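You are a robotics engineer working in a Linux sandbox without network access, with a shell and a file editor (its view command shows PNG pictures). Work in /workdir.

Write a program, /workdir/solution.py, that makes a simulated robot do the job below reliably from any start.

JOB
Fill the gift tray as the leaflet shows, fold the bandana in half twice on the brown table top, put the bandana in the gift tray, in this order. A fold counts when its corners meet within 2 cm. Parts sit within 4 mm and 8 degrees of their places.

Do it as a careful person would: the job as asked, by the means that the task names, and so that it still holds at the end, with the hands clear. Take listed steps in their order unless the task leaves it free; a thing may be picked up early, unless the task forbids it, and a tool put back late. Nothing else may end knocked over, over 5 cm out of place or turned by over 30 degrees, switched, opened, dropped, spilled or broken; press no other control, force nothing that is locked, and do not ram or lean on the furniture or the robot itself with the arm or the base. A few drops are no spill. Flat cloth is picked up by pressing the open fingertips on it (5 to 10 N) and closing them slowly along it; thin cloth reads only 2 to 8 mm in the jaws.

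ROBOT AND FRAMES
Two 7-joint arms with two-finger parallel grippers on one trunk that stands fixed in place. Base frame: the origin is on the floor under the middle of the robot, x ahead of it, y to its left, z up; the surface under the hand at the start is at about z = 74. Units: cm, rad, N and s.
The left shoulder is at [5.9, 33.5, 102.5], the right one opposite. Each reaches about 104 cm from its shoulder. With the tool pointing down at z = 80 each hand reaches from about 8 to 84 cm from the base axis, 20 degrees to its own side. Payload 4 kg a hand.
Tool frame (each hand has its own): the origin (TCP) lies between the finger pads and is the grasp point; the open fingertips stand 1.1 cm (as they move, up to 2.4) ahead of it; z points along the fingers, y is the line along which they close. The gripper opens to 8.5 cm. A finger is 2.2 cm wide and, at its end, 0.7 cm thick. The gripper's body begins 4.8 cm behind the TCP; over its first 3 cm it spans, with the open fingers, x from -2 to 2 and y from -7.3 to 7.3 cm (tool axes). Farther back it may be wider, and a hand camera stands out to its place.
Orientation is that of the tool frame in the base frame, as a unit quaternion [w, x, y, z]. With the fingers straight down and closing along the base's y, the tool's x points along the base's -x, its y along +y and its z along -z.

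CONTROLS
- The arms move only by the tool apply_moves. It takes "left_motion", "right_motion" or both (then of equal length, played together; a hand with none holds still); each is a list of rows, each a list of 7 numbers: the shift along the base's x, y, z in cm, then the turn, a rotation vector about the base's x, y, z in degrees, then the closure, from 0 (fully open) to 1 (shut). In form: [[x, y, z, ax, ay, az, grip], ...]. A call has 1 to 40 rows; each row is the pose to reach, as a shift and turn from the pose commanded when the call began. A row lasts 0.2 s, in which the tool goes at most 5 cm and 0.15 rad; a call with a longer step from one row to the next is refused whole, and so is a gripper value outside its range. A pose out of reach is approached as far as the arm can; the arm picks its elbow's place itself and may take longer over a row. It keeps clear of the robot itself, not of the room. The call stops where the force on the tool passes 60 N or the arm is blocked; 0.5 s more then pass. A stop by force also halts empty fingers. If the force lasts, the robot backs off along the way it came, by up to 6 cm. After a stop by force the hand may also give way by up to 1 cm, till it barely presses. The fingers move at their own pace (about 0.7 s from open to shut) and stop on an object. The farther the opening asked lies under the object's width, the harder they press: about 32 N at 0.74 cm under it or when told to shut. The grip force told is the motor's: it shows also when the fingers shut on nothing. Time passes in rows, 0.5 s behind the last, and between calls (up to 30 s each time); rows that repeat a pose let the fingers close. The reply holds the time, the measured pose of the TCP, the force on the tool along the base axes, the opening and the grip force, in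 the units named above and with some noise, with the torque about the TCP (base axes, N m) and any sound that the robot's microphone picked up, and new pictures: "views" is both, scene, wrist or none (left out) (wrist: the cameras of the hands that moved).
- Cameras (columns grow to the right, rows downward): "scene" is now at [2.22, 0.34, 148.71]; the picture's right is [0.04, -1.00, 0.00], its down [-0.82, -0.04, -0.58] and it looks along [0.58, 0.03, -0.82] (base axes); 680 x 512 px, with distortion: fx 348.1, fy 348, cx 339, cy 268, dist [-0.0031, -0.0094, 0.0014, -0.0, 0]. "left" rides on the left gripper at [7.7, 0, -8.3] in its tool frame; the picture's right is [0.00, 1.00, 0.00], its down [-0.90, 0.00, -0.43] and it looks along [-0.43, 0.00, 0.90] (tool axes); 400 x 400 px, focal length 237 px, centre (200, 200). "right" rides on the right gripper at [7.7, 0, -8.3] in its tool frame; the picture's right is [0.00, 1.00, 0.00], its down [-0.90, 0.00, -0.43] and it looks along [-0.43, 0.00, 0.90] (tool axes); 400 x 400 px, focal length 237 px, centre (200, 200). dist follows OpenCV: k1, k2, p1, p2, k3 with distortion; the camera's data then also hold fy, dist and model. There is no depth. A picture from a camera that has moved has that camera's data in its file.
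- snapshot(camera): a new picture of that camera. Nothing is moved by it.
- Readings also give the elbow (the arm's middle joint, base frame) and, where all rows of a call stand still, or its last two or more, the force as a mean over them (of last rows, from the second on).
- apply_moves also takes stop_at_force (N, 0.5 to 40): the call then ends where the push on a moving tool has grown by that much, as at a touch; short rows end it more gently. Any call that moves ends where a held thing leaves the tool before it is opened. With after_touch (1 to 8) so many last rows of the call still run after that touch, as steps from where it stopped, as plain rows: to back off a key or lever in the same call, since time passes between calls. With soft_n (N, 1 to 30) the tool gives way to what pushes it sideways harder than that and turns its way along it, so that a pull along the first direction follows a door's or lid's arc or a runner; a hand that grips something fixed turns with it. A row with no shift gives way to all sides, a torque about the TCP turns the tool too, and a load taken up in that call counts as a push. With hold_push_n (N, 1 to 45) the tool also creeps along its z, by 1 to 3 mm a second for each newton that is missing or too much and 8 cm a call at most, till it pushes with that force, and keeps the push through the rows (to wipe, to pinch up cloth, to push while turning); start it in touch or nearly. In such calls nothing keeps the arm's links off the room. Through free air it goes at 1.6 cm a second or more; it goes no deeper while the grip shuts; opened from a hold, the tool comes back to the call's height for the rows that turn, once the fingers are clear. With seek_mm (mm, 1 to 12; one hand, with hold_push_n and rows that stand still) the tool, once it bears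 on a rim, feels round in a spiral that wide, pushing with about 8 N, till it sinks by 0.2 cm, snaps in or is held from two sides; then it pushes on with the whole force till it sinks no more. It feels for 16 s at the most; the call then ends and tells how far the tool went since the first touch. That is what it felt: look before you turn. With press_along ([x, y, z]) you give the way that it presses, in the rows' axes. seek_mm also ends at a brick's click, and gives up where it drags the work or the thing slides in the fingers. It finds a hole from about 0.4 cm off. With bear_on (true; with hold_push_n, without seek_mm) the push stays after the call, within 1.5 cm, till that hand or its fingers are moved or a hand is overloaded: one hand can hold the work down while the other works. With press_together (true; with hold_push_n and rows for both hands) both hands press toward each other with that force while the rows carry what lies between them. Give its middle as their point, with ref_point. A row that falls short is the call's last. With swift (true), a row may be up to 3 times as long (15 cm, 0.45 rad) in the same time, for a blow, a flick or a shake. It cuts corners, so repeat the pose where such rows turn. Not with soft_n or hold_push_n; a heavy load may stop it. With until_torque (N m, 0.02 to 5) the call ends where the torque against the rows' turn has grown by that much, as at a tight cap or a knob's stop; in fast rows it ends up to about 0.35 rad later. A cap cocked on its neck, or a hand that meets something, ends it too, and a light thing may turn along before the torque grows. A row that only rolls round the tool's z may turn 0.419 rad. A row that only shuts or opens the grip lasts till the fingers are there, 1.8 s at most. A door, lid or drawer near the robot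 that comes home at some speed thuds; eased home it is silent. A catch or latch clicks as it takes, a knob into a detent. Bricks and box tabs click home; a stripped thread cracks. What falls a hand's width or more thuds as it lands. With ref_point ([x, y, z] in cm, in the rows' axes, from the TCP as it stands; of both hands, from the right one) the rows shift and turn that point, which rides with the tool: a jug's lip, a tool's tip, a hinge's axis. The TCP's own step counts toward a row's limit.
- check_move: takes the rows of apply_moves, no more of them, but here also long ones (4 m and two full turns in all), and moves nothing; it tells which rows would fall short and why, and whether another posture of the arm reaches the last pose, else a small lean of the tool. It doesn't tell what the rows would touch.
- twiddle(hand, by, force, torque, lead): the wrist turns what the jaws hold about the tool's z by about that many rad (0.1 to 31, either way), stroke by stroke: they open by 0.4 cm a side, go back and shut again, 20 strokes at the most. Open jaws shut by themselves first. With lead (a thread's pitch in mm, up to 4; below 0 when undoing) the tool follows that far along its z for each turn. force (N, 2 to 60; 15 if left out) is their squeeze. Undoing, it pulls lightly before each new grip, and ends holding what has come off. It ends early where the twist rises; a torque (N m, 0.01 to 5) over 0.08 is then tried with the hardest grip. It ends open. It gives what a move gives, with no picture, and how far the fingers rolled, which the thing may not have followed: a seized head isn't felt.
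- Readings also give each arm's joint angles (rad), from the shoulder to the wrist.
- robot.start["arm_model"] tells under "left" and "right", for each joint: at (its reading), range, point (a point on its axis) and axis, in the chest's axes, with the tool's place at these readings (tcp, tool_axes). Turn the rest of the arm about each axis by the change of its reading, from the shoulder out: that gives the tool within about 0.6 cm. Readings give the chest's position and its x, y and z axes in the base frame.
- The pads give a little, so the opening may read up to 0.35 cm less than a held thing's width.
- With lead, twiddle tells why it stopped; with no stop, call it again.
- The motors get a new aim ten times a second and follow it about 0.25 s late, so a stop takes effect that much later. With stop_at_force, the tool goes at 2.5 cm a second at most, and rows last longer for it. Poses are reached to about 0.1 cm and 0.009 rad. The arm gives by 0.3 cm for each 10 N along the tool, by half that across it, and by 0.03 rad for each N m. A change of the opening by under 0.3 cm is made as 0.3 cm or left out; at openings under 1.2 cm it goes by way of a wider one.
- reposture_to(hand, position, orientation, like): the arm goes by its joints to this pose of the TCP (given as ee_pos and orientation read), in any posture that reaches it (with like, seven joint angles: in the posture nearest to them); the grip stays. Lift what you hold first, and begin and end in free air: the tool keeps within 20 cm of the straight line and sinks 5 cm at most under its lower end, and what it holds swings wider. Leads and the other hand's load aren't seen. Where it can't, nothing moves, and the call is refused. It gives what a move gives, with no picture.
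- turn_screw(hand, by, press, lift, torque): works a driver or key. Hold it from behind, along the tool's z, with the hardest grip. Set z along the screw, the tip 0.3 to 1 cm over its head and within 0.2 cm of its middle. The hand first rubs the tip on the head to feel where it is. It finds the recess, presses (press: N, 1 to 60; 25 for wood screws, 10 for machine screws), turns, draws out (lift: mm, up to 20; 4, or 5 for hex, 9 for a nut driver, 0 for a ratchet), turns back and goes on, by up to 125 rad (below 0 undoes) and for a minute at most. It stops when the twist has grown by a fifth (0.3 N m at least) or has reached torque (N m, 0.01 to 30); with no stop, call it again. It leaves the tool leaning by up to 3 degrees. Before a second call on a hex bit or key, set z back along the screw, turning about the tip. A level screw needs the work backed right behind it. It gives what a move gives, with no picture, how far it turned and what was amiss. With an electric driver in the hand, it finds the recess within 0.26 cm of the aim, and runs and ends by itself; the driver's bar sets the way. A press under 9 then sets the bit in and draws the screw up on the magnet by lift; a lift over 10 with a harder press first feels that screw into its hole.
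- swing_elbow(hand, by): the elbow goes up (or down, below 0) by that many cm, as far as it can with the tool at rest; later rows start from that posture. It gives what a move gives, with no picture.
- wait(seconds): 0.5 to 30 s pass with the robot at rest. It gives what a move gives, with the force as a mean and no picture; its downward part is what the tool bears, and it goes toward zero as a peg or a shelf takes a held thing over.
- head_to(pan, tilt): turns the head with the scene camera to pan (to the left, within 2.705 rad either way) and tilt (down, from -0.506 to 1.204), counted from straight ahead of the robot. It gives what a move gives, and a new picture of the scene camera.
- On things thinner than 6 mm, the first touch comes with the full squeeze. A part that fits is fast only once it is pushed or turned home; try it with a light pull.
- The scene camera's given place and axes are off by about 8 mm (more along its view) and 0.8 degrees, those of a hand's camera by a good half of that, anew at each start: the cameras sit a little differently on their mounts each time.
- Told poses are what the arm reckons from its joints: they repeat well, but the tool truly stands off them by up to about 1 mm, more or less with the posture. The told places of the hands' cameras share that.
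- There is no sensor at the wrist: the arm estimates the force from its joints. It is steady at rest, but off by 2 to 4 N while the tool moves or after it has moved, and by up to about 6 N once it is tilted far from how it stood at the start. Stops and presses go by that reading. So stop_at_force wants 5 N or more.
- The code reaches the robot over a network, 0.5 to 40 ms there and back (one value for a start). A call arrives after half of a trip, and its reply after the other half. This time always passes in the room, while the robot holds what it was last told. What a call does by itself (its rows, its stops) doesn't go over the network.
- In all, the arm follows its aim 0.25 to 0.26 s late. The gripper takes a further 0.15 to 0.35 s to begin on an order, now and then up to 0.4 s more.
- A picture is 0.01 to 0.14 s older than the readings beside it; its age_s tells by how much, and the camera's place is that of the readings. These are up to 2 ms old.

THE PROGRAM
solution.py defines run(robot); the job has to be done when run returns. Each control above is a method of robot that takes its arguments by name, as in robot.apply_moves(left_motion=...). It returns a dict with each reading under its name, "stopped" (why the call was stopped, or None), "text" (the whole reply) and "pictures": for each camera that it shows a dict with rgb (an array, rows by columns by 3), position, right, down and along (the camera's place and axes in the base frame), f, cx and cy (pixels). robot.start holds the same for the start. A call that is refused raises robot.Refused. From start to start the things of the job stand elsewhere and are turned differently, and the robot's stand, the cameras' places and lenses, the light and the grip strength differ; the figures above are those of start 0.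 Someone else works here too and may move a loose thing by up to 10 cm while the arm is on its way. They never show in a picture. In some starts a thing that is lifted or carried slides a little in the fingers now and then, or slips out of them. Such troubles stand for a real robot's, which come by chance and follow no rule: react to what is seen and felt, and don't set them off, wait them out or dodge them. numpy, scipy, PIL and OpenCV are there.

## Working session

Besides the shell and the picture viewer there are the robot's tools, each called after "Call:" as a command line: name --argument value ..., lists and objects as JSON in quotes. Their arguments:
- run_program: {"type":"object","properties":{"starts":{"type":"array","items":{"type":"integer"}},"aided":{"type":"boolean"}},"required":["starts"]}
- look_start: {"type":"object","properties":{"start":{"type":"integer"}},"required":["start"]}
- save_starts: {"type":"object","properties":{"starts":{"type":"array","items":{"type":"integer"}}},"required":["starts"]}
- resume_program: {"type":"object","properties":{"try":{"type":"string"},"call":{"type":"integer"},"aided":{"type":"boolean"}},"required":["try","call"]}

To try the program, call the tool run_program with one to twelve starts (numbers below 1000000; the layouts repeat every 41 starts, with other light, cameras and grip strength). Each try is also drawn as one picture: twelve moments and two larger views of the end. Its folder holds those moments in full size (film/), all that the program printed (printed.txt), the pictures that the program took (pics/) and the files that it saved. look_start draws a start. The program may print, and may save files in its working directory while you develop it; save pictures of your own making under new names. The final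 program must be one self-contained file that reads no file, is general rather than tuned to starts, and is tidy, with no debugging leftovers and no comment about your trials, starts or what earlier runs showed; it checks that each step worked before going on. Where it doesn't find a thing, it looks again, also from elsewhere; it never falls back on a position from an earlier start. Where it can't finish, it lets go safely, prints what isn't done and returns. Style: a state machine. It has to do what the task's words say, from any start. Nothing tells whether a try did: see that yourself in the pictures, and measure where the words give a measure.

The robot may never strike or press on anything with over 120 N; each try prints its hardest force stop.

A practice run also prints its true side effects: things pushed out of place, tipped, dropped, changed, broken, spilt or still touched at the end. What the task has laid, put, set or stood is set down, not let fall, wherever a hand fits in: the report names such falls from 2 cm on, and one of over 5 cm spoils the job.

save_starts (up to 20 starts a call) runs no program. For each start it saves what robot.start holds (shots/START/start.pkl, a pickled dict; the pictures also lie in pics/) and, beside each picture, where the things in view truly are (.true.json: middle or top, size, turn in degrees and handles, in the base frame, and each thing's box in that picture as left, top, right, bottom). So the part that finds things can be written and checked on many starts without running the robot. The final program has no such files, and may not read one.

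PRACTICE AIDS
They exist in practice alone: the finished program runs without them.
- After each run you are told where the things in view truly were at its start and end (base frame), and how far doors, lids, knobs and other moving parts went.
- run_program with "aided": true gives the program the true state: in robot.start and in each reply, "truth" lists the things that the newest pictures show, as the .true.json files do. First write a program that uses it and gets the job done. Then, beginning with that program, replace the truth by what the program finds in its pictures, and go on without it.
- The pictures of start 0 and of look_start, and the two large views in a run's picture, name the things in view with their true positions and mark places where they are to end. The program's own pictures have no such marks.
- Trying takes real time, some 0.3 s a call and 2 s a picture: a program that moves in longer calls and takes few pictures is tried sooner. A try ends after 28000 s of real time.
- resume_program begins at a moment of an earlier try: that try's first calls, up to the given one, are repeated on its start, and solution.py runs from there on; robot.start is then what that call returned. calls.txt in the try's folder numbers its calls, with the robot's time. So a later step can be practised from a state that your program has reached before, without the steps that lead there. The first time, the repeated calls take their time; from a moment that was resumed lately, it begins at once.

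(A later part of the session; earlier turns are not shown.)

View /workdir/runs/074_start3/film.png

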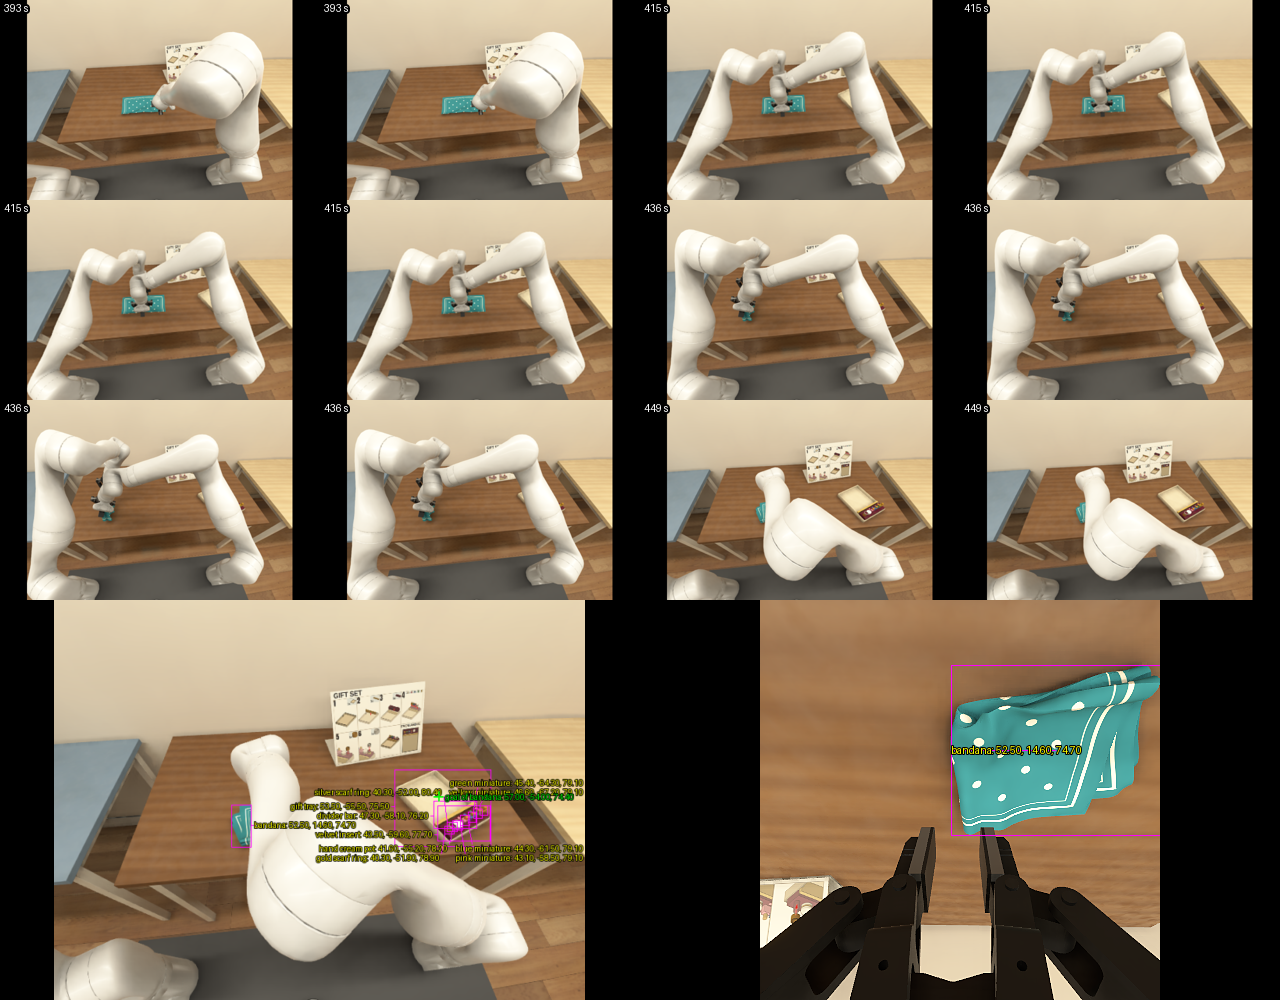

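```bash
cd /workdir; cut -c1-230 dev/cl1.py; for r in runs/00{1,2,3,4,5,6,7,8,9}_* runs/01{0,1,2,3}_* runs/0{18,19,2?,30,31,32,33}_*; do echo "== $r"; (grep -h '^!' $r/calls.log 2>/dev/null || tail -4 $r/printed.txt) | cut -c1-200; done | head -120
```

```text
z=lambda p,h: np.array([p[0],p[1],h])
G=lambda w: float(1-w/8.5)
def flat(v): return unit([v[0],v[1],0])
def yaw_y(d): return np.degrees(np.arctan2(d[1],d[0]))-90   # yaw with tool y along d
def pinch(b, spec, w0=3.0, out=0.3, push=7, follow=True, views='wrist', n=8):
    """spec: hand -> (edge point, inward dir, yaw, lean)"""
    c={h:v[0]+v[1]*(w0/2-out) for h,v in spec.items()}
    b.path('over',**{h:[tip_pose(z(c[h],84),*spec[h][2:],w0)] for h in spec})
    b.path('near',**{h:[tip_pose(z(c[h],74.5+1.1*np.sin(np.radians(np.linalg.norm(spec[h][3])))),*spec[h][2:],w0)] for h in spec})
    rows={}
    for h,(p,f,*_) in spec.items():
        k=w0/2 if follow else 0
        rows[h]=[[0,0,0,0,0,0,G(w0)]]*3+[[*map(float,f*k*t),0,0,0,G(w0*(1-t))] for t in np.linspace(0,1,n+1)[1:]]
        rows[h]+=[rows[h][-1]]*2
    return b.raw('press',opts=dict(hold_push_n=push),views=views,**rows)
def run(robot):
    b = Bot(robot)
    try: exp(b, robot)
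    except RuntimeError as e: print('ERR',e)
    finally:
        b.save(); pass
def corners(b): return [np.array(c) for c in b.truth['bandana']['own_corners']]
def fold1(b,w0=3.0,out=0.3,inb=2.2,follow=True,tilt=30,H=11.5,views='wrist'):
    cs=corners(b)
    cs.sort(key=lambda c:c[0]); 
    A,B=sorted(cs[:2],key=lambda c:-c[1]); D,C=sorted(cs[2:],key=lambda c:-c[1])
    e=flat(D-C); f=flat((A+B)-(D+C))
    Y=dict(left=near_yaw(yaw_y(f),270,180),right=near_yaw(yaw_y(f),90,180))
    pd=D-e*inb; pc=C+e*inb
    pinch(b,dict(left=(pd,f,Y['left'],(0,0)),right=(pc,f,Y['right'],(0,0))),w0,out,follow=follow,views=views)
    p0={h:b.pose(h).p for h in Y}
    e2=flat(A-B); L=np.linalg.norm(pd-pc); mid=(A+B)/2-f*(w0-out)
    q=dict(left=mid+e2*L/2,right=mid-e2*L/2)
    def arc(h,t):
        return tip_pose(z(p0[h]+(q[h]-p0[h])*(1-np.cos(np.pi*t))/2, 74.2+H*np.sin(np.pi*t)+0.8*t),Y[h],-f*tilt*t,0)
    def way(ts): return {h:[arc(h,t) for t in ts] for h in q}
    b.path('mid',step=2,views=views,**way(np.linspace(0.05,0.6,12)))
    b.path('end',step=2,views=views,**way(np.linspace(0.65,1,8)))
    b.path('open',**{h:[b.pose(h).but(w=3.5)] for h in q},hold=1,views=views)
    b.path('up',**{h:[b.pose(h).but(d=-b.pose(h).R[:,2]*5),Pose(z(q[h],88),Y[h],(0,0),8.5)] for h in q},views='both')
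def fold2(b,h='right',w0=4.0,out=0.4,tilt=20,H=11.5,frac=0.45,views='both'):
    cs=corners(b); cs.sort(key=lambda c:c[1])
    S=(cs[0]+cs[1])/2; T=(cs[2]+cs[3])/2
    f=flat(T-S); e=np.array([f[1],-f[0],0])
    Y=near_yaw(yaw_y(f),0 if h=='right' else 360,180)
    if h=='right': Y=near_yaw(yaw_y(f),180,180)
    b.go('left',Pose([45,50,98],270,(0,0),8.5),'away')
    p=S+e*16.5*frac
    pinch(b,{h:(p,f,Y,(0,0))},w0,out,views='wrist')
    p0=b.pose(h).p; q=T+e*16.5*frac-f*(w0-out)
    def arc(t):
        return tip_pose(z(p0+(q-p0)*(1-np.cos(np.pi*t))/2, 74.2+H*np.sin(np.pi*t)+1.2*t),Y,-f*tilt*t,0)
    b.path('mid',step=2,views=views,**{h:[arc(t) for t in np.linspace(0.05,0.6,12)]})
    b.path('end',step=2,views=views,**{h:[arc(t) for t in np.linspace(0.65,1,8)]})
    b.go(h,b.pose(h).but(w=4),'open',hold=1)
    b.path('up',**{h:[b.pose(h).but(d=-b.pose(h).R[:,2]*5),Pose(z(q-f*7+e*0,92),Y,(0,0),8.5)]},views='both')
def drape(b, ends, d, Y, L, tilt=25, extra=1.5, floor=74., views=None, zend=0.9, w_open=3.0):
    """ends: hand -> where the fingertips end; d: drag direction"""
    def at(h,t):
        return tip_pose(z(ends[h]-d*(L+extra)*(1-t), floor+zend+(L-zend+0.5)*(1-t)),Y[h],-d*tilt*t,0)
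    b.path('carry',step=3,hold=3,views=views,**{h:[b.pose(h).but(p=z(at(h,0).p,b.pose(h).p[2]),yaw=Y[h]),at(h,0)] for h in ends})
    b.path('drape',step=1.5,views=views,**{h:[at(h,t) for t in np.linspace(0.1,1,10)] for h in ends})
    b.path('open',**{h:[b.pose(h).but(w=w_open)] for h in ends})
    b.path('up',**{h:[b.pose(h).but(d=-b.pose(h).R[:,2]*4),Pose(z(ends[h]-d*8,92),Y[h],(0,0),8.5)] for h in ends},views='both')
def lift(b,hs,H,views=None):
    b.path('lift',step=2,views=views,**{h:[b.pose(h).but(p=z(b.pose(h).p,H))] for h in hs})
def mfold1(b,w0=4.,inb=4.,sgn=1,tilt=25):
    cs=corners(b); cs.sort(key=lambda c:c[0]); 
    A,B=sorted(cs[:2],key=lambda c:-c[1]); D,C=sorted(cs[2:],key=lambda c:-c[1])
    Lm=(A+D)/2; Rm=(B+C)/2; e=flat(Lm-Rm); f=np.array([e[1],-e[0],0])
    Y=dict(left=near_yaw(yaw_y(f),270,180),right=near_yaw(yaw_y(f),90,180))
    P=dict(left=Lm-e*inb,right=Rm+e*inb)
    pinch(b,{h:(P[h],f,Y[h],(0,0)) for h in P},w0,w0/2,follow=False,views='wrist',push=8)
    lift(b,P,74+2.4+18,'both')
    drape(b,{h:P[h]+f*(sgn*8-2) for h in P},f*sgn,Y,16.5-w0/2,tilt)
def mfold2(b,w0=5.,frac=0.0,tilt=25):
    cs=corners(b); cs.sort(key=lambda c:c[1])
    S=(cs[0]+cs[1])/2; T=(cs[2]+cs[3])/2
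    f=flat(T-S); e=np.array([f[1],-f[0],0]); c=np.array(b.truth['bandana']['centre'])
    p=(S+T)/2; p=p+e*((c-p)@e)*(1-frac)
    h='right'; Y={h:near_yaw(yaw_y(f),180,180)}
    b.go('left',Pose([45,50,98],270,(0,0),8.5),'away')
    pinch(b,{h:(p,f,Y[h],(0,0))},w0,w0/2,follow=False,views='wrist',push=8)
    lift(b,[h],74+2.4+18,'both')
    drape(b,{h:p-f*10},-f,Y,16.5-w0/2,tilt)
    return p-f*10,f,Y
def stow(b,p,f,Y,w0=4,out=1.0,tilt=20):
    h='right'
    pinch(b,{h:(p-f*1.5,f,Y[h],(0,0))},w0,out,follow=False,views='wrist',push=8)
    lift(b,[h],74+2.4+25,'both')
    t=b.truth['gift tray_top']; a=np.radians(t['yaw']); c=np.array(t['top']); d=np.array([np.sin(a),-np.cos(a),0])
    Y={h:near_yaw(yaw_y(d),180,180)}
    drape(b,{h:c+d*7},d,Y,15,tilt,extra=0,floor=74.4,w_open=2.0)
== runs/001_*
== runs/002_start1
== runs/003_*
== runs/004_start0
30.31733274459839
 right t 25.9 err [-0.04 -0.06 -0.15] [0.   0.23 0.11] stop None q [-0.227, 0.672, -0.915, 1.312, 0.522, 1.405, 2.482] F [-1.6, -0.9, -0.9] w 8.51
leaf right t 28.1 err [-0.01  0.06  0.07] [ 0.13 -0.2   0.08] stop None q [0.408, 0.527, -0.143, 1.827, 1.522, 0.569, 1.18] F [-4.0, -2.1, -1.2] w 8.51
35.017496824264526
== runs/005_start0
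    cloth [[72.0, 47.6, 74.3], [72.9, 19.7, 74.4], [73.9, 17.4, 74.1], [71.6, 50.7, 74.1]] open 0.47 top 77.0 {}
up         l t63.2 (5.8s) p [60.6  49.74 92.17] err [-0.2   2.53  0.17] stop None F [0.0, 0.7, 0.4] w 8.51 gf 0.1 q [-0.64  0.84 -0.78  1.21  0.62  1.31  2.94]
up         r t63.2 (5.8s) p [53.32 16.59 91.68] err [ 0.96 -1.98 -0.32] stop None F [-0.6, -1.6, 0.3] w 8.51 gf 0.0 q [ 0.73  1.18 -0.67  0.35  0.65  1.72  2.27]
    cloth [[72.0, 47.6, 74.3], [72.9, 19.7, 74.4], [73.9, 17.4, 74.1], [71.6, 50.7, 74.1]] open 0.47 top 77.0 {}
== runs/006_start37
    cloth [[38.6, 28.9, 74.2], [38.2, -2.9, 74.1], [70.8, -4.2, 74.3], [71.6, 28.9, 74.1]] open 0.93 top 76.0 {}
up         l t11.2 (3.6s) p [52.32 13.67 93.8 ] err [ 11.04 -13.63   5.8 ] stop None F [-1.5, 0.9, -0.5] w 3.81 gf 0.1 q [-0.22  0.87 -1.25  1.48  0.87  1.37  3.05]
up         r t11.2 (3.6s) p [ 54.09 -25.05  94.28] err [ 13.17 -23.64   6.28] stop None F [0.2, -0.9, -0.5] w 3.81 gf 0.1 q [ 0.82  1.35  2.07  1.57 -1.34  2.05 -3.06]
    cloth [[38.6, 28.9, 74.2], [38.2, -2.9, 74.1], [70.8, -4.2, 74.3], [71.6, 28.9, 74.1]] open 0.93 top 76.0 {}
== runs/007_start18
  File "solution.py", line 56, in path
    if not opts and any(np.linalg.norm(s.pose(h).p-pts[h][j-1].p)>2 for h in way): print(rep['text']); raise RuntimeError('short')
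                                                                                                       ^^^^^^^^^^^^^^^^^^^^^^^^^^^
RuntimeError: short
== runs/007_start28
  File "solution.py", line 56, in path
    if not opts and any(np.linalg.norm(s.pose(h).p-pts[h][j-1].p)>2 for h in way): print(rep['text']); raise RuntimeError('short')
                                                                                                       ^^^^^^^^^^^^^^^^^^^^^^^^^^^
RuntimeError: short
== runs/007_start37
  File "solution.py", line 56, in path
    if not opts and any(np.linalg.norm(s.pose(h).p-pts[h][j-1].p)>2 for h in way): print(rep['text']); raise RuntimeError('short')
                                                                                                       ^^^^^^^^^^^^^^^^^^^^^^^^^^^
RuntimeError: short
== runs/008_start18
end      r t34.9 (4s) p [40.34 -2.75 82.31] err [1.88 0.09 5.2 ]  F [1.8, 2.2, 0.4] w 0.0 gf 25.5 q7 -2.7
    cloth [[38.0, 28.1, 74.2], [37.9, -4.5, 74.1], [70.9, -5.0, 74.3], [70.8, 28.2, 74.1]] open 0.96 top 75.4 {}
['left_joint angles: [-0.042, 0.431, -0.466, 2.527, -1.047, -0.389, -0.843]', 'left hand out of reach, approached as far as the arm can: row 10 (row 10: joint 4 at its end (1 is at the shoulder); shor
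ERR short
== runs/008_start28
end      r t20.9 (5s) p [42.31 -3.1  82.34] err [1.64 0.11 5.23]  F [2.2, -0.5, 1.6] w 0.0 gf 11.3 q7 -2.5
    cloth [[36.7, 27.4, 74.2], [38.7, -4.9, 74.1], [71.3, -3.3, 74.3], [69.4, 29.4, 74.1]] open 0.94 top 75.6 {}
['left_joint angles: [0.955, 0.456, 0.787, 2.532, -2.26, 0.223, 0.311]', 'left hand out of reach, approached as far as the arm can: row 7 (row 7: joint 4 at its end (1 is at the shoulder); short by 1.
ERR short
== runs/008_start37
end      r t19.4 (15s) p [41.4  -1.48 82.28] err [ 1.7  -0.1   5.17]  F [-1.2, 0.9, 0.6] w 0.24 gf 26.3 q7 -2.3
    cloth [[38.8, 29.2, 74.2], [38.2, -2.9, 74.1], [42.5, -3.6, 80.1], [43.1, 29.4, 80.7]] open 0.45 top 81.7 {}
['left_joint angles: [0.888, 0.506, 0.887, 2.527, -2.059, 0.368, 0.307]', 'left hand out of reach, approached as far as the arm can: row 8 (row 8: joint 4 at its end (1 is at the shoulder); short by 0
ERR short
== runs/009_start28
end      r t38.2 (7s) p [45.42 20.26 86.25] err [ 0.24 -5.02  8.56]  F [0.9, -1.1, 0.8] w 0.29 gf 6.0 q7 -0.9
    cloth [[37.0, 27.4, 74.2], [34.3, 8.8, 74.2], [38.5, 18.0, 85.6], [38.1, 27.7, 75.8]] open 0.34 top 85.6 {}
['left_joint angles: [0.391, 0.574, 1.276, 1.693, -0.572, 1.311, -0.571]', 'right_joint angles: [0.998, 1.37, -0.148, 0.033, 0.302, 1.936, -0.904]', 'right hand out of reach, approached as far as the 
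ERR short
== runs/009_start37
end      r t36.9 (6s) p [46.44 19.42 87.43] err [-0.11 -6.98  9.74]  F [0.1, 0.0, -0.1] w 0.24 gf 38.8 q7 -1.0
    cloth [[39.1, 29.2, 74.2], [35.0, 8.5, 74.1], [39.4, 16.6, 86.9], [39.3, 29.4, 75.9]] open 0.34 top 86.9 {}
['left_joint angles: [0.361, 0.534, 1.189, 1.693, -0.517, 1.274, -0.63]', 'right_joint angles: [0.969, 1.349, 0.012, 0.031, 0.12, 1.948, -0.956]', 'right hand out of reach, approached as far as the ar
ERR short
== runs/010_start37
down     r t63.9 (4s) p [50.59 22.31 77.38] err [-0.09  0.12  0.36]  F [-0.4, 2.1, 2.5] w 0.27 gf 38.7 q7 -2.4
open     r t65.2 (4s) p [50.77 22.15 76.76] err [ 0.09 -0.04 -0.26]  F [-1.0, -0.8, -1.3] w 5.0 gf 0.0 q7 -2.4
up       r t66.2 (4s) p [50.64 22.11 84.58] err [-0.04 -0.08 -0.04]  F [-1.1, 0.4, 0.7] w 5.0 gf 0.1 q7 -2.4
    cloth [[42.0, 29.0, 74.2], [38.7, 0.1, 74.1], [38.5, 0.1, 75.4], [42.9, 28.7, 75.7]] open 0.39 top 79.1 {}
== runs/011_start28
carry    r t64.9 (28s) p [ 59.88 -55.2   92.41] err [ 0.05 -0.03  0.08]  F [-0.1, 0.1, 1.5] w 0.29 gf 31.6 q7 0.5
drape    r t68.8 (25s) p [ 63.04 -67.63  80.24] err [-0.89  2.84  2.65]  F [1.4, 0.9, 1.4] w 0.29 gf 31.8 q7 0.8
['left_joint angles: [0.4, 0.59, 1.304, 1.695, -0.593, 1.323, -0.552]', 'right_joint angles: [-0.637, 1.443, -0.284, 0.072, 0.096, 1.84, 0.85]', 'right hand out of reach, approached as far as the arm 
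ERR short
== runs/011_start37
drape    l t29.7 (21s) p [61.25 24.78 77.77] err [-0.8   0.01  0.66]  F [-1.4, 0.6, 1.4] w 0.19 gf 39.2 q7 -1.3
drape    r t29.7 (21s) p [59.8   0.28 78.55] err [-1.8  -0.04  1.44]  F [-0.6, -1.2, -0.5] w 0.19 gf 39.0 q7 -2.1
['left_joint angles: [0.393, 1.292, 0.915, 0.789, -0.796, 1.747, -1.332]', 'right_joint angles: [0.475, 1.471, 0.342, 0.075, -0.531, 1.941, -2.08]', 'right hand out of reach, approached as far as the 
ERR short
== runs/012_start14
ok

== runs/012_start21
ok

== runs/012_start7
ok

== runs/013_start0
! seat divider [0.03 0.03 0.04] stopped in row 11 (right hand): the force on the tool changed by as much as was asked; the commanded pose now lies on the row's line, as far along as the tool got [-0.2
! seat insert [-0.08 -0.04 -0.08] None [-0.7, -1.8, -0.1]
! seat yellow [-0.01 -0.01 -0.09] stopped in row 7 (right hand): the force on the tool changed by as much as was asked; the commanded pose now lies on the row's line, as far along as the tool got [-0.
! seat green [ 0.03  0.02 -0.07] stopped in row 7 (right hand): the force on the tool changed by as much as was asked; the commanded pose now lies on the row's line, as far along as the tool got [-2.2
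! seat blue [-0.03  0.04 -0.06] stopped in row 7 (right hand): the force on the tool changed by as much as was asked; the commanded pose now lies on the row's line, as far along as the tool got [-1.3,
! seat pink [-0.03  0.02 -0.09] stopped in row 7 (right hand): the force on the tool changed by as much as was asked; the commanded pose now lies on the row's line, as far along as the tool got [-0.6,
! seat pot [ 0.02 -0.01 -0.02] stopped in row 7 (right hand): the force on the tool changed by as much as was asked; the commanded pose now lies on the row's line, as far along as the tool got [-1.3, 
! seat gold ring [ 0.01  0.03 -0.14] stopped in row 12 (right hand): the force on the tool changed by as much as was asked; the commanded pose now lies on the row's line, as far along as the tool got 
! seat silver ring [-0.    0.04 -0.03] stopped in row 6 (right hand): the force on the tool changed by as much as was asked; the commanded pose now lies on the row's line, as far along as the tool got
== runs/013_start1
! seat divider [0.03 0.   2.51] stopped in row 7 (right hand): the force on the tool changed by as much as was asked; the commanded pose now lies on the row's line, as far along as the tool got [-2.2,
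! off [-0.01 -0.02  2.5 ]
! seek [ 0.16 -0.28  0.88] ince the first touch: [0.09, -0.24, -1.54]
! seat insert [-0.08 -0.03  0.64] stopped in row 8 (right hand): the force on the tool changed by as much as was asked; the commanded pose now lies on the row's line, as far along as the tool got [-1.
! not seated insert
! seat yellow [0.11 0.02 2.25] stopped in row 4 (right hand): the force on the tool changed by as much as was asked; the commanded pose now lies on the row's line, as far along as the tool got [-0.9, 
! off [0.19 0.11 2.24]
! seek [0.27 0.08 2.02] : [28.49, -36.29, 137.91]
! not seated yellow
! seat green [0.15 0.   1.48] stopped in row 4 (right hand): the force on the tool changed by as much as was asked; the commanded pose now lies on the row's line, as far along as the tool got [0.1, 0.
! off [-0.06 -0.12  1.5 ]
! seek [-0.65  0.05  0.72] ce the first touch: [-0.5, 0.13, -0.68]
! not seated green
! seat blue [0.02 0.19 2.22] stopped in row 4 (right hand): the force on the tool changed by as much as was asked; the commanded pose now lies on the row's line, as far along as the tool got [-2.9, 1.
! off [0.05 0.27 2.24]
! seek [-0.64  0.59  1.19] ce the first touch: [-0.71, 0.29, -1.0]
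! not seated blue
! seat pink [0.03 0.04 1.77] stopped in row 6 (right hand): the force on the tool changed by as much as was asked; the commanded pose now lies on the row's line, as far along as the tool got [-1.7, 0.
! off [0.02 0.2  1.77]
! seek [0.26 0.19 0.48] e the first touch: [0.22, -0.03, -1.24]
! seat pot [-0.03  0.04  1.65] stopped in row 5 (right hand): the force on the tool changed by as much as was asked; the commanded pose now lies on the row's line, as far along as the tool got [-1.7, 
! off [-0.04  0.06  1.64]
! seek [0.06 0.53 0.46] ce the first touch: [0.07, 0.47, -1.15]
! not seated pot
! seat gold ring [-0.    0.07 -0.13] None [-1.9, -1.1, 4.6]
! not seated gold ring
! seat silver ring [-0.08 -0.06 -0.45] None [-1.2, -0.3, -1.5]tail: cannot open 'runs/001_*/printed.txt' for reading: No such file or directory
tail: cannot open 'runs/002_start1/printed.txt' for reading: No such file or directory
tail: cannot open 'runs/003_*/printed.txt' for reading: No such file or directory
```

```bash
cd /workdir; ls; wc -l src/*.py dev/*.py; cat src/g_cloth.py
```

```text
__pycache__
dev
pics
runs
shots
solution.py
src
start0
tmp
   165 src/a_geom.py
    62 src/b_things.py
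   314 src/c_vision.py
   195 src/d_motion.py
   261 src/e_scene.py
   382 src/f_parts.py
   325 src/g_cloth.py
    33 dev/base0.py
    66 dev/base1.py
    79 dev/base2.py
   197 dev/c_lib.py
    93 dev/cl1.py
    55 dev/colstat.py
    91 dev/e_cloth.py
    28 dev/e_parts.py
     4 dev/e_survey.py
     9 dev/ed.py
    23 dev/kin0.py
    72 dev/meas.py
    14 dev/mont.py
     8 dev/off.py
    16 dev/ov.py
    23 dev/replay.py
     8 dev/show.py
    14 dev/slides.py
    10 dev/snaps.py
     9 dev/state.py
     7 dev/truth.py
    19 dev/vz.py
    61 dev/wrap.py
  2643 total


# ---------------------------------------------------------------- handling the bandana

class Outline:
    """The bandana as one picture shows it lying at about the level z: its border, its four corners and its area."""

    def __init__(self, view, z):
        self.view, self.z = view, z
        borders = cv2.findContours(view.cloth().astype(np.uint8), cv2.RETR_EXTERNAL, cv2.CHAIN_APPROX_NONE)[0]
        pixels = max(borders, key=cv2.contourArea, default=np.zeros((1, 1, 2), int))[:, 0]
        self.border = view.ground(pixels, z)
        flat = self.border[:, :2].astype(np.float32)
        self.area, self.corners = cv2.contourArea(flat), at_level(cv2.boxPoints(cv2.minAreaRect(flat)), z)
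        hidden = view.cover({})[pixels[:, 1], pixels[:, 0]] | ~view.inside(pixels, 2)
        self.whole = self.area > 60 and hidden.mean() < .02
        for band in (2, 1) if self.whole else ():
            self.corners = np.array([self.corner(*np.roll(self.corners, -k, 0)[[0, 1, 3]], band) for k in range(4)])
        self.middle = self.corners.mean(0)

    def corner(self, point, one, other, band):
        """Where the two stretches of the border cross that run from about this point toward its two neighbours."""
        lines = []
        for end in (one, other):
            along, aside, _ = frame(*point, heading(end - point)).inv(self.border).T
            near = (along > 1) & (along < .45 * norm(end - point)) & (np.abs(aside) < band)
            if near.sum() < 8:
                return point
            dx, dy, x, y = cv2.fitLine(self.border[near, :2].astype(np.float32), cv2.DIST_L1, 0, .01, .01).ravel()
            lines.append((-dy, dx, dx * y - dy * x))
        return at_height(np.linalg.lstsq(np.array(lines)[:, :2], np.array(lines)[:, 2], rcond=None)[0], self.z)

    def halving(self, toward):
        """The frame of the middle line that runs across this heading, and the size along and across that heading."""
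        sides = np.roll(self.corners, -1, 0) - self.corners
        a, b, c, d = np.roll(self.corners, -np.argmax(sides @ towards(toward)), 0)
        across = (c + d - a - b) / 2
        return frame(*self.middle[:2], TABLE, nearest_turn(heading(across) + 90, toward, 180)), vec(norm(b + c - a - d) / 2, norm(across))

    def dots(self):
        """The middles of the pattern's white dots."""
        view = self.view
        _, _, blobs, middles = cv2.connectedComponentsWithStats((view.cloth() & ~view.colour['teal']).astype(np.uint8))
        points = view.ground(middles, self.z)
        across, down = (norm(view.ground(middles + step, self.z) - points, axis=1) for step in np.eye(2))
        area = blobs[:, cv2.CC_STAT_AREA] * across * down
        return points[(area > .55) & (area < 2) & (blobs[:, cv2.CC_STAT_AREA] > .55 * blobs[:, 2:4].max(1) ** 2)]

    def middle_line(self, toward):
        """As halving, but by the dots, which tell the cloth's own middle whatever its wrinkles."""
        line, size = self.halving(toward)
        along, across, _ = line.inv(self.dots()).T
        offset = along - DOT_PITCH * np.round(along / DOT_PITCH)
        near = (np.abs(along) < 2.4 * DOT_PITCH) & (np.abs(offset) < 1)
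        if near.sum() < 7:
            raise Trouble('the pattern of the bandana is not to be made out')
        slope, shift = np.polyfit(across[near], offset[near], 1)
        print('  dots', near.sum(), round(slope, 3), round(shift, 2), size)  #D
        return line @ frame(shift, 0, 0, -np.degrees(slope)), size

    def unmoved_in(self, view):
        """Whether a later picture shows the pattern in the same place."""
        points = self.middle + np.array(list(itertools.product(*[np.arange(-22, 22, .4)] * 2, [0])))
        points = points[view.sees(points, {}) & self.view.sees(points, {}) & (norm(points - view.eye.p, axis=1) < 26)]
        then, now = (v.sample(v.project(points)[None], v.colour['teal'].astype(np.float32))[0] for v in (self.view, view))
        print('  unmoved', len(points), np.corrcoef(then, now)[0, 1], np.abs(then - now).mean())  #D
        return np.corrcoef(then, now)[0, 1] > .6


class Crease:
    """A fold line in the fingers, and the way that it is to take.

    hands tells for each hand its place along the line, its lean along it and the side that it faces. A waypoint is
    the x, y and z of the fingertips' middle, the heading in which the line leads, and how far the fingers tilt back."""

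    def __init__(self, body, hands, opening, take, lift, lay):
        self.body, self.hands, self.opening = body, hands, opening
        self.take, self.lift, self.lay = vec(*take), np.array(lift, float), np.array(lay, float)

    def tool(self, hand, waypoint, opening):
        place, lean, side = self.hands[hand]
        line = frame(*waypoint[:4]).shifted(1.1 * abs(np.sin(np.radians(lean))) * UP)
        axes = line.R @ turn((0, waypoint[4], 0)) @ turn((lean, 0, 0)) @ turn((0, 0, 90 * side)) @ FINGERS_DOWN
        return Frame(line((0, place, 0)) - axes[:, 2] * tip_reach(opening), axes)

    def ways(self, waypoints, opening=0., step=None):
        """Each hand's stances at the waypoints, or at every step between them."""
        if step:
            counts = [int(max(norm((b - a)[:3]) / step, np.abs((b - a)[3:]).max() / 5)) + 2 for a, b in zip(waypoints, waypoints[1:])]
            waypoints = np.vstack([np.linspace(a, b, n)[1:] for a, b, n in zip(waypoints, waypoints[1:], counts)])
        ways = {}
        for hand in self.hands:
            yaw = self.body.arms[hand].stance(self.tool(hand, self.take, 0), 0).yaw - self.take[3]
            ways[hand] = [Stance.of(self.tool(hand, waypoint, opening), yaw + waypoint[3], opening) for waypoint in waypoints]
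        return ways

    def strain(self):
        """How awkward the way is for the arms; without end where one can't reach or would come too near the trunk."""
        cost = 0
        for hand, waypoint in itertools.product(self.hands, [self.take, self.lift[-1], *self.lay]):
            arm, tool = self.body.arms[hand], self.tool(hand, waypoint, 0)
            span, twist = arm.span(tool), self.ways([waypoint])[hand][0].yaw - arm.bearing(tool.p) - 180
            if not ARM_SPAN[0] + 3 < span < ARM_SPAN[1] or norm(tool((0, 0, -WRIST_TO_TCP))[:2]) < 27 or abs(twist) > 170:
                return np.inf
            cost += (max(span - 64, 40 - span, 0) / 8) ** 2 + (twist / 170) ** 4 + (self.hands[hand][1] / 40) ** 2
        return cost


def draping(end, length, tilts, drag, brush=8.):
    """The waypoints by which a hanging length of cloth brushes the table, so that it trails, is laid and is drawn taut."""
    run = length - 1.7 + drag
    steps = ((run + brush, length + 1.8, tilts[0]), (run, length - 1.2, tilts[0]), (drag, 1, tilts[1]), (0, 1, tilts[1]))
    return [(*(end[:2] - back * towards(end[2])[:2]), TABLE + height, end[2], tilt) for back, height, tilt in steps[:3 + bool(drag)]]


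class Folder:
    """Folds the bandana by lifting its middle line and laying it down trailing, and carries it by its last crease."""

    def __init__(self, body, scene):
        self.body, self.scene = body, scene
        self.place, self.leading = scene.cloth_middle, 180.     # where it lies, and the heading of its last crease

    def outline(self, layers):
        """Looks at the bandana from above, from place after place until one picture shows all of it."""
        for further, spin in ((0, 0), (5, 0), (10, 30), (10, -90), (16, 90)):
            yaw = nearest_turn(self.leading - self.body.arms['right'].bearing(self.place), 180, 180 if layers == 2 else 90)
            view = self.scene.look(at_height(self.place, TABLE), {1: 40, 2: 24, 4: 20}[layers] + further, yaw + spin)
            outline = Outline(view, self.scene.floor(self.place[None]).item() + {1: .12, 2: .4, 4: .6}[layers])
            print('  outline', outline.whole, round(outline.area), outline.corners[:, :2].ravel())  #D
            if outline.area > 60:
                self.place = outline.middle
            if outline.whole:
                return outline
        raise Trouble('the bandana is not to be seen whole')

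    def free_ends(self, ideal, headings, run, width):
        """Places and headings (x, y, heading) to which the cloth can be laid over bare table, the best first."""
        scene, ends = self.scene, []
        swept = np.array([(x, y, 1) for x in np.linspace(-run, 4, 7) for y in np.linspace(-width / 2, width / 2, 7)])
        for x, y, toward in itertools.product(range(36, 76, 3), range(-24, 33, 4), headings):
            points = frame(x, y, TABLE, toward)(swept)
            if scene.on_table(points[[0, 6, -7, -1]]) and scene.clearance(points) > 2.9:
                ends.append(vec(x, y, toward))
        return sorted(ends, key=ideal)

    def clears(self, crease, length, width, *ignored):
        """Whether the hands, and the cloth while it hangs from them, keep off the things all along the way."""
        fingers = np.vstack(hand_points(2))
        way = np.vstack([np.linspace(a, b, 4) for a, b in zip([crease.lift[-1], *crease.lay], crease.lay)])
        hanging = np.array([(x, y, z) for x in (-2, 2) for y in np.linspace(-width / 2, width / 2, 7) for z in (-length - 1, -length / 2)])
        return (all(self.scene.clearance(crease.tool(hand, waypoint, 0)(fingers), *ignored) > 1 for hand in crease.hands for waypoint in way)
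                and all(self.scene.clearance(frame(*waypoint[:4])(hanging)) > .5 for waypoint in way[:4]))

    def approach(self, crease):
        """The ways by which the hands, one after the other, come beside their places, and then together over them."""
        ways = {hand: [self.body.stance(hand)] for hand in crease.hands}
        over = crease.ways([crease.take + (0, 0, 5, 0, 0)], crease.opening)
        for hand in sorted(crease.hands, reverse=True):
            aside = over[hand][0].but(by=(-2, 8 if hand == 'left' else -8, 3))
            for stance in self.scene.way(ways[hand][0], aside):
                for other, way in ways.items():
                    way.append(stance if other == hand else way[-1])
        return {hand: way[1:] + over[hand] for hand, way in ways.items()}

    def easiest(self, creases, length, width, *ignored):
        """Of the creases, each with a cost, the best that the arms can carry through; None if there is none."""
        ranked = sorted(((cost + crease.strain(), crease) for cost, crease in creases), key=lambda entry: entry[0])
        for cost, crease in ranked[:80]:
            if cost < np.inf and self.clears(crease, length, width, *ignored):
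                onward = crease.ways(np.vstack([crease.take, crease.lift, crease.lay]))
                ways = {hand: way + onward[hand] for hand, way in self.approach(crease).items()}
                if self.body.can_go_together(ways):
                    print('! crease', round(cost, 1), *[np.array(v) for v in crease.hands.values()], crease.take[[0, 1, 3]], crease.lay[-1][[0, 1, 3]])  #D
                    return crease
        return None

    def carry(self, crease, waypoints, step, opening=0., rest=0):
        stopped = self.body.go(crease.ways(waypoints, opening, step), rest=rest)
        if stopped:
            raise Trouble(f'the bandana could not be carried on: {stopped}')

    def hover(self, crease, outline):
        """Brings the open hands over the line. False if the bandana has been moved meanwhile."""
        stopped = self.body.go(self.approach(crease))
        if stopped:
            raise Trouble(f'the hands did not get to the bandana: {stopped}')
        return outline.unmoved_in(self.body.view('right'))

    def pinch(self, crease, closing, pushes, least):
        """Presses the open fingertips on the cloth and shuts them along the waypoints closing, hand after hand.

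        Tells whether they hold enough."""
        body, rows = self.body, {hand: [] for hand in crease.hands}
        body.go(crease.ways([closing[0] + (0, 0, .8, 0, 0)], crease.opening), step=2)
        moved()  #D
        for turn_, (hand, push) in enumerate(pushes.items()):
            way = [crease.ways([waypoint], opening)[hand][0] for waypoint, opening in zip(closing, np.linspace(crease.opening, 0, len(closing)))]
            pressing = [body.arms[hand].braced(stance, push) for stance in way]
            before, after = (len(way) * n if P['turns2'] else 0 for n in (turn_, len(pushes) - 1 - turn_))
            rows[hand] = ([pressing[0].but(by=.03 * push * UP)] + pressing[:1] * (2 + before) + pressing + pressing[-1:]
                          + [way[-1].but(by=.3 * UP)] * (2 + after))
        body.send(rows, {})
        moved(crease)  #D
        return all(body.width(hand) > least for hand in crease.hands)

    def let_go(self, crease, waypoint, opening, onward=0.):
        """Opens the fingers, and draws them off the crease the way that they lean."""
        tilt = np.radians(waypoint[4])
        lifted = waypoint + (0, 0, opening / 2 * abs(np.sin(tilt)), 0, 0)
        off = lifted + np.r_[(4 * np.sin(tilt) + onward) * towards(waypoint[3])[:2], 4 * np.cos(tilt), 0, 0]
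        self.body.go(crease.ways([lifted], opening))
        self.body.go(crease.ways([off, off + (0, 0, 8, 0, -waypoint[4])], opening), step=2.5)

    def lift_and_lay(self, crease, least):
        """Lifts what the fingers have pinched and lays it down. False if it wasn't held, and has been left as it was."""
        low = crease.take + (crease.lift[0] - crease.take) * 3.5 / (crease.lift[0] - crease.take)[2]
        self.carry(crease, [crease.take, low], 1.5, rest=1)
        print('  low', [self.body.width(hand) for hand in crease.hands])  #D
        if not all(self.body.width(hand) > least for hand in crease.hands):
            self.carry(crease, [low, crease.take + (0, 0, .7, 0, 0)], 1.5)
            return False
        self.carry(crease, [low, *crease.lift, crease.lay[0]], 2, rest=3)
        probe('hang', crease.lay[0][3])  #D
        self.carry(crease, crease.lay, 1.5)
        probe('laid', crease.lay[-1][3])  #D
        return True

    def fold(self, crease, outline, push, least):
        """Makes one fold. False if the bandana still lies as it did, to be tried again."""
        if not self.hover(crease, outline):
            return False
        laid = self.pinch(crease, [crease.take] * P['n'], push, least[0]) and self.lift_and_lay(crease, least[1])
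        self.let_go(crease, crease.lay[-1] if laid else crease.take + (0, 0, .7, 0, 0), 2.4)
        if laid:
            self.leading = crease.lay[-1][3]
            self.place = at_height(crease.lay[-1], TABLE) - 6 * towards(self.leading)
        return laid

    def draw_nearer(self, line, width):
        """The left hand presses on the bandana's right side and draws it toward the right hand."""
        start, shift = vec(*line((0, width / 2 - 4, .1)), heading(line.R[:, 0]), 0), np.r_[9 * line.R[:, 1], 0, 0]
        creases = [(0, Crease(self.body, {'left': (0, lean, side)}, 7, start, [start + (0, 0, 5, 0, 0)], [start + shift + (0, 0, 2, 0, 0)]))
                   for lean in (0, 15, 30) for side in (1, -1)]
        crease = self.easiest(creases, 0, 0)
        if crease is None:
            raise Trouble('the bandana is out of reach')
        rows = crease.ways([start + (0, 0, .6, 0, 0) + shift * t for t in np.clip(np.linspace(-.3, 1, 14), 0, 1)], crease.opening)
        self.scene.travel('left', rows['left'][0].but(by=2 * UP))
        self.body.move('left', rows['left'][0])
        self.body.send(rows, {'hold_push_n': 5, 'press_along': [0, 0, -1]})
        self.place = self.place + shift[:3]

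    def first_fold(self, attempt):
        """Both hands take the middle line near its ends, and lay the bandana toward the robot."""
        outline = self.outline(1)
        line, (_, width) = outline.middle_line(180)
        opening = P['w1'] + attempt / 2
        take, length, creases = vec(*line((P['d1'], 0, .1)), heading(line.R[:, 0]) % 360, 0), (CLOTH_SIDE - opening) / 2, []

        def ideal(end):
            return (norm(end[:2] - (48, 4)) / 12) ** 2 + ((end[2] - 180) / 20) ** 2

        for end, tilt, left, right in itertools.product(self.free_ends(ideal, (165, 180, 195), 24, 35)[:12], (15, 30), (0, 15), (0, -15, -30)):
            hands = {'left': (5 - width / 2, left, 1), 'right': (width / 2 - 5, right, -1)}
            lay = draping(end, length, (tilt, P['t1']), P['g1'])
            creases.append((ideal(end), Crease(self.body, hands, opening, take, [(*take[:2], lay[0][2], take[3], tilt)], lay)))
        crease = self.easiest(creases, length, width)
        if crease is None:
            self.draw_nearer(line, width)
        laid = crease is not None and self.fold(crease, outline, {'left': 8, 'right': 8}, (.12, .12))
        self.scene.park('left')
        return laid

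    def second_fold(self, attempt):
        """The hands stand one behind the other on the middle line and take both layers."""
        outline, opening, creases = self.outline(2), min(P['w2'] + attempt / 2, 8), []
        length = (CLOTH_SIDE - opening) / 2 + P['l2']

        def ideal(end):
            return (norm(end[:2] - 12 * towards(end[2])[:2] - (53, 17)) / 8) ** 2

        for toward in P['hs']:
            line, (_, width) = outline.middle_line(self.leading + toward)
            take = vec(*line((P['d2'], 0, .2)), heading(line.R[:, 0]) % 360 + P['k2'], 0)
            ends = self.free_ends(ideal, take[3] + np.array(P['turns']), 24, 20)[:20]
            for end, tilt, side, (left, right) in itertools.product(ends, P['tilts'], P['sides'], P['ls']):
                place, other = side * (width / 2 - P['a2']), side * (width / 2 - P['b2'])
                hands = {'left': (-place, side * left, side), 'right': (other, -side * right, -side)}
                lay = draping(end, length, (tilt, P['t2']), P['g2'])
                creases.append((ideal(end), Crease(self.body, hands, opening, take, [(*take[:2], lay[0][2], take[3], 0)], lay)))
        crease = self.easiest(creases, length, width)
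        if crease is None:
            raise Trouble('there is no room for the second fold')
        laid = self.fold(crease, outline, P['p2'], (.26, .26))
        self.scene.park('left')
        return laid

    def stow(self, attempt):
        """One finger pins the folded bandana while the other gathers its crease; it is drawn in over a wall of the tray."""
        outline, tray = self.outline(4), self.scene.placed[self.scene.tray]
        line, (size, width) = outline.halving(self.leading)
        held, opening, creases = P['in3'], P['in3'] + 1.2, []
        length = size - held
        closing = [vec(*line((size / 2 - held + w / 2, 0, .3)), heading(line.R[:, 0]), np.degrees(np.arcsin(min(.35 / (w + .35), .35))))
                   for w in np.linspace(opening, 0, 8)]
        for entry, winding, tilt, lean, side in itertools.product((0, 90, 180), (0, 360, -360), (0, 20, -20, 35), (0, 15, -15, 30, -30), (1, -1)):
            take = closing[-1]
            bed = tray @ frame(0, BED_Y, TRAY_WALL, entry)
            toward = nearest_turn(heading(bed.R[:, 0]), take[3]) + winding
            lift = [(*line((size / 2 - held - length * (1 - np.cos(a)), 0, .3 + (length + 1.5) * np.sin(a))), take[3], take[4]) for a in np.radians((25, 50, 70, 90))]
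            lift.append((*lift[-1][:2], TABLE + length + 10, take[3], tilt))
            end = length - size / 2 + .5
            lay = [(*bed((x, 0, z)), toward, t) for x, z, t in ((-15, length + 9, tilt), (-15, length + 1, tilt), (-7, length, tilt),
                                                               (end - 4, 4, P['t3']), (end, 1, P['t3']))]
            creases.append((abs(tilt) / 30, Crease(self.body, {'right': (0, lean, side)}, opening, take, lift, lay)))
        crease = self.easiest(creases, length, width)
        if crease is None:
            raise Trouble('there is no way into the tray')
        if not self.hover(crease, outline):
            return False
        laid = self.pinch(crease, closing, {'right': P['p3']}, .33) and self.lift_and_lay(crease, .26)
        self.let_go(crease, crease.lay[-1] if laid else crease.take + (0, 0, .7, 0, 0), 2.6, 2)
        if laid:
            self.place, self.leading = tray((0, BED_Y, 0)), crease.lay[-1][3]
        return laid
```

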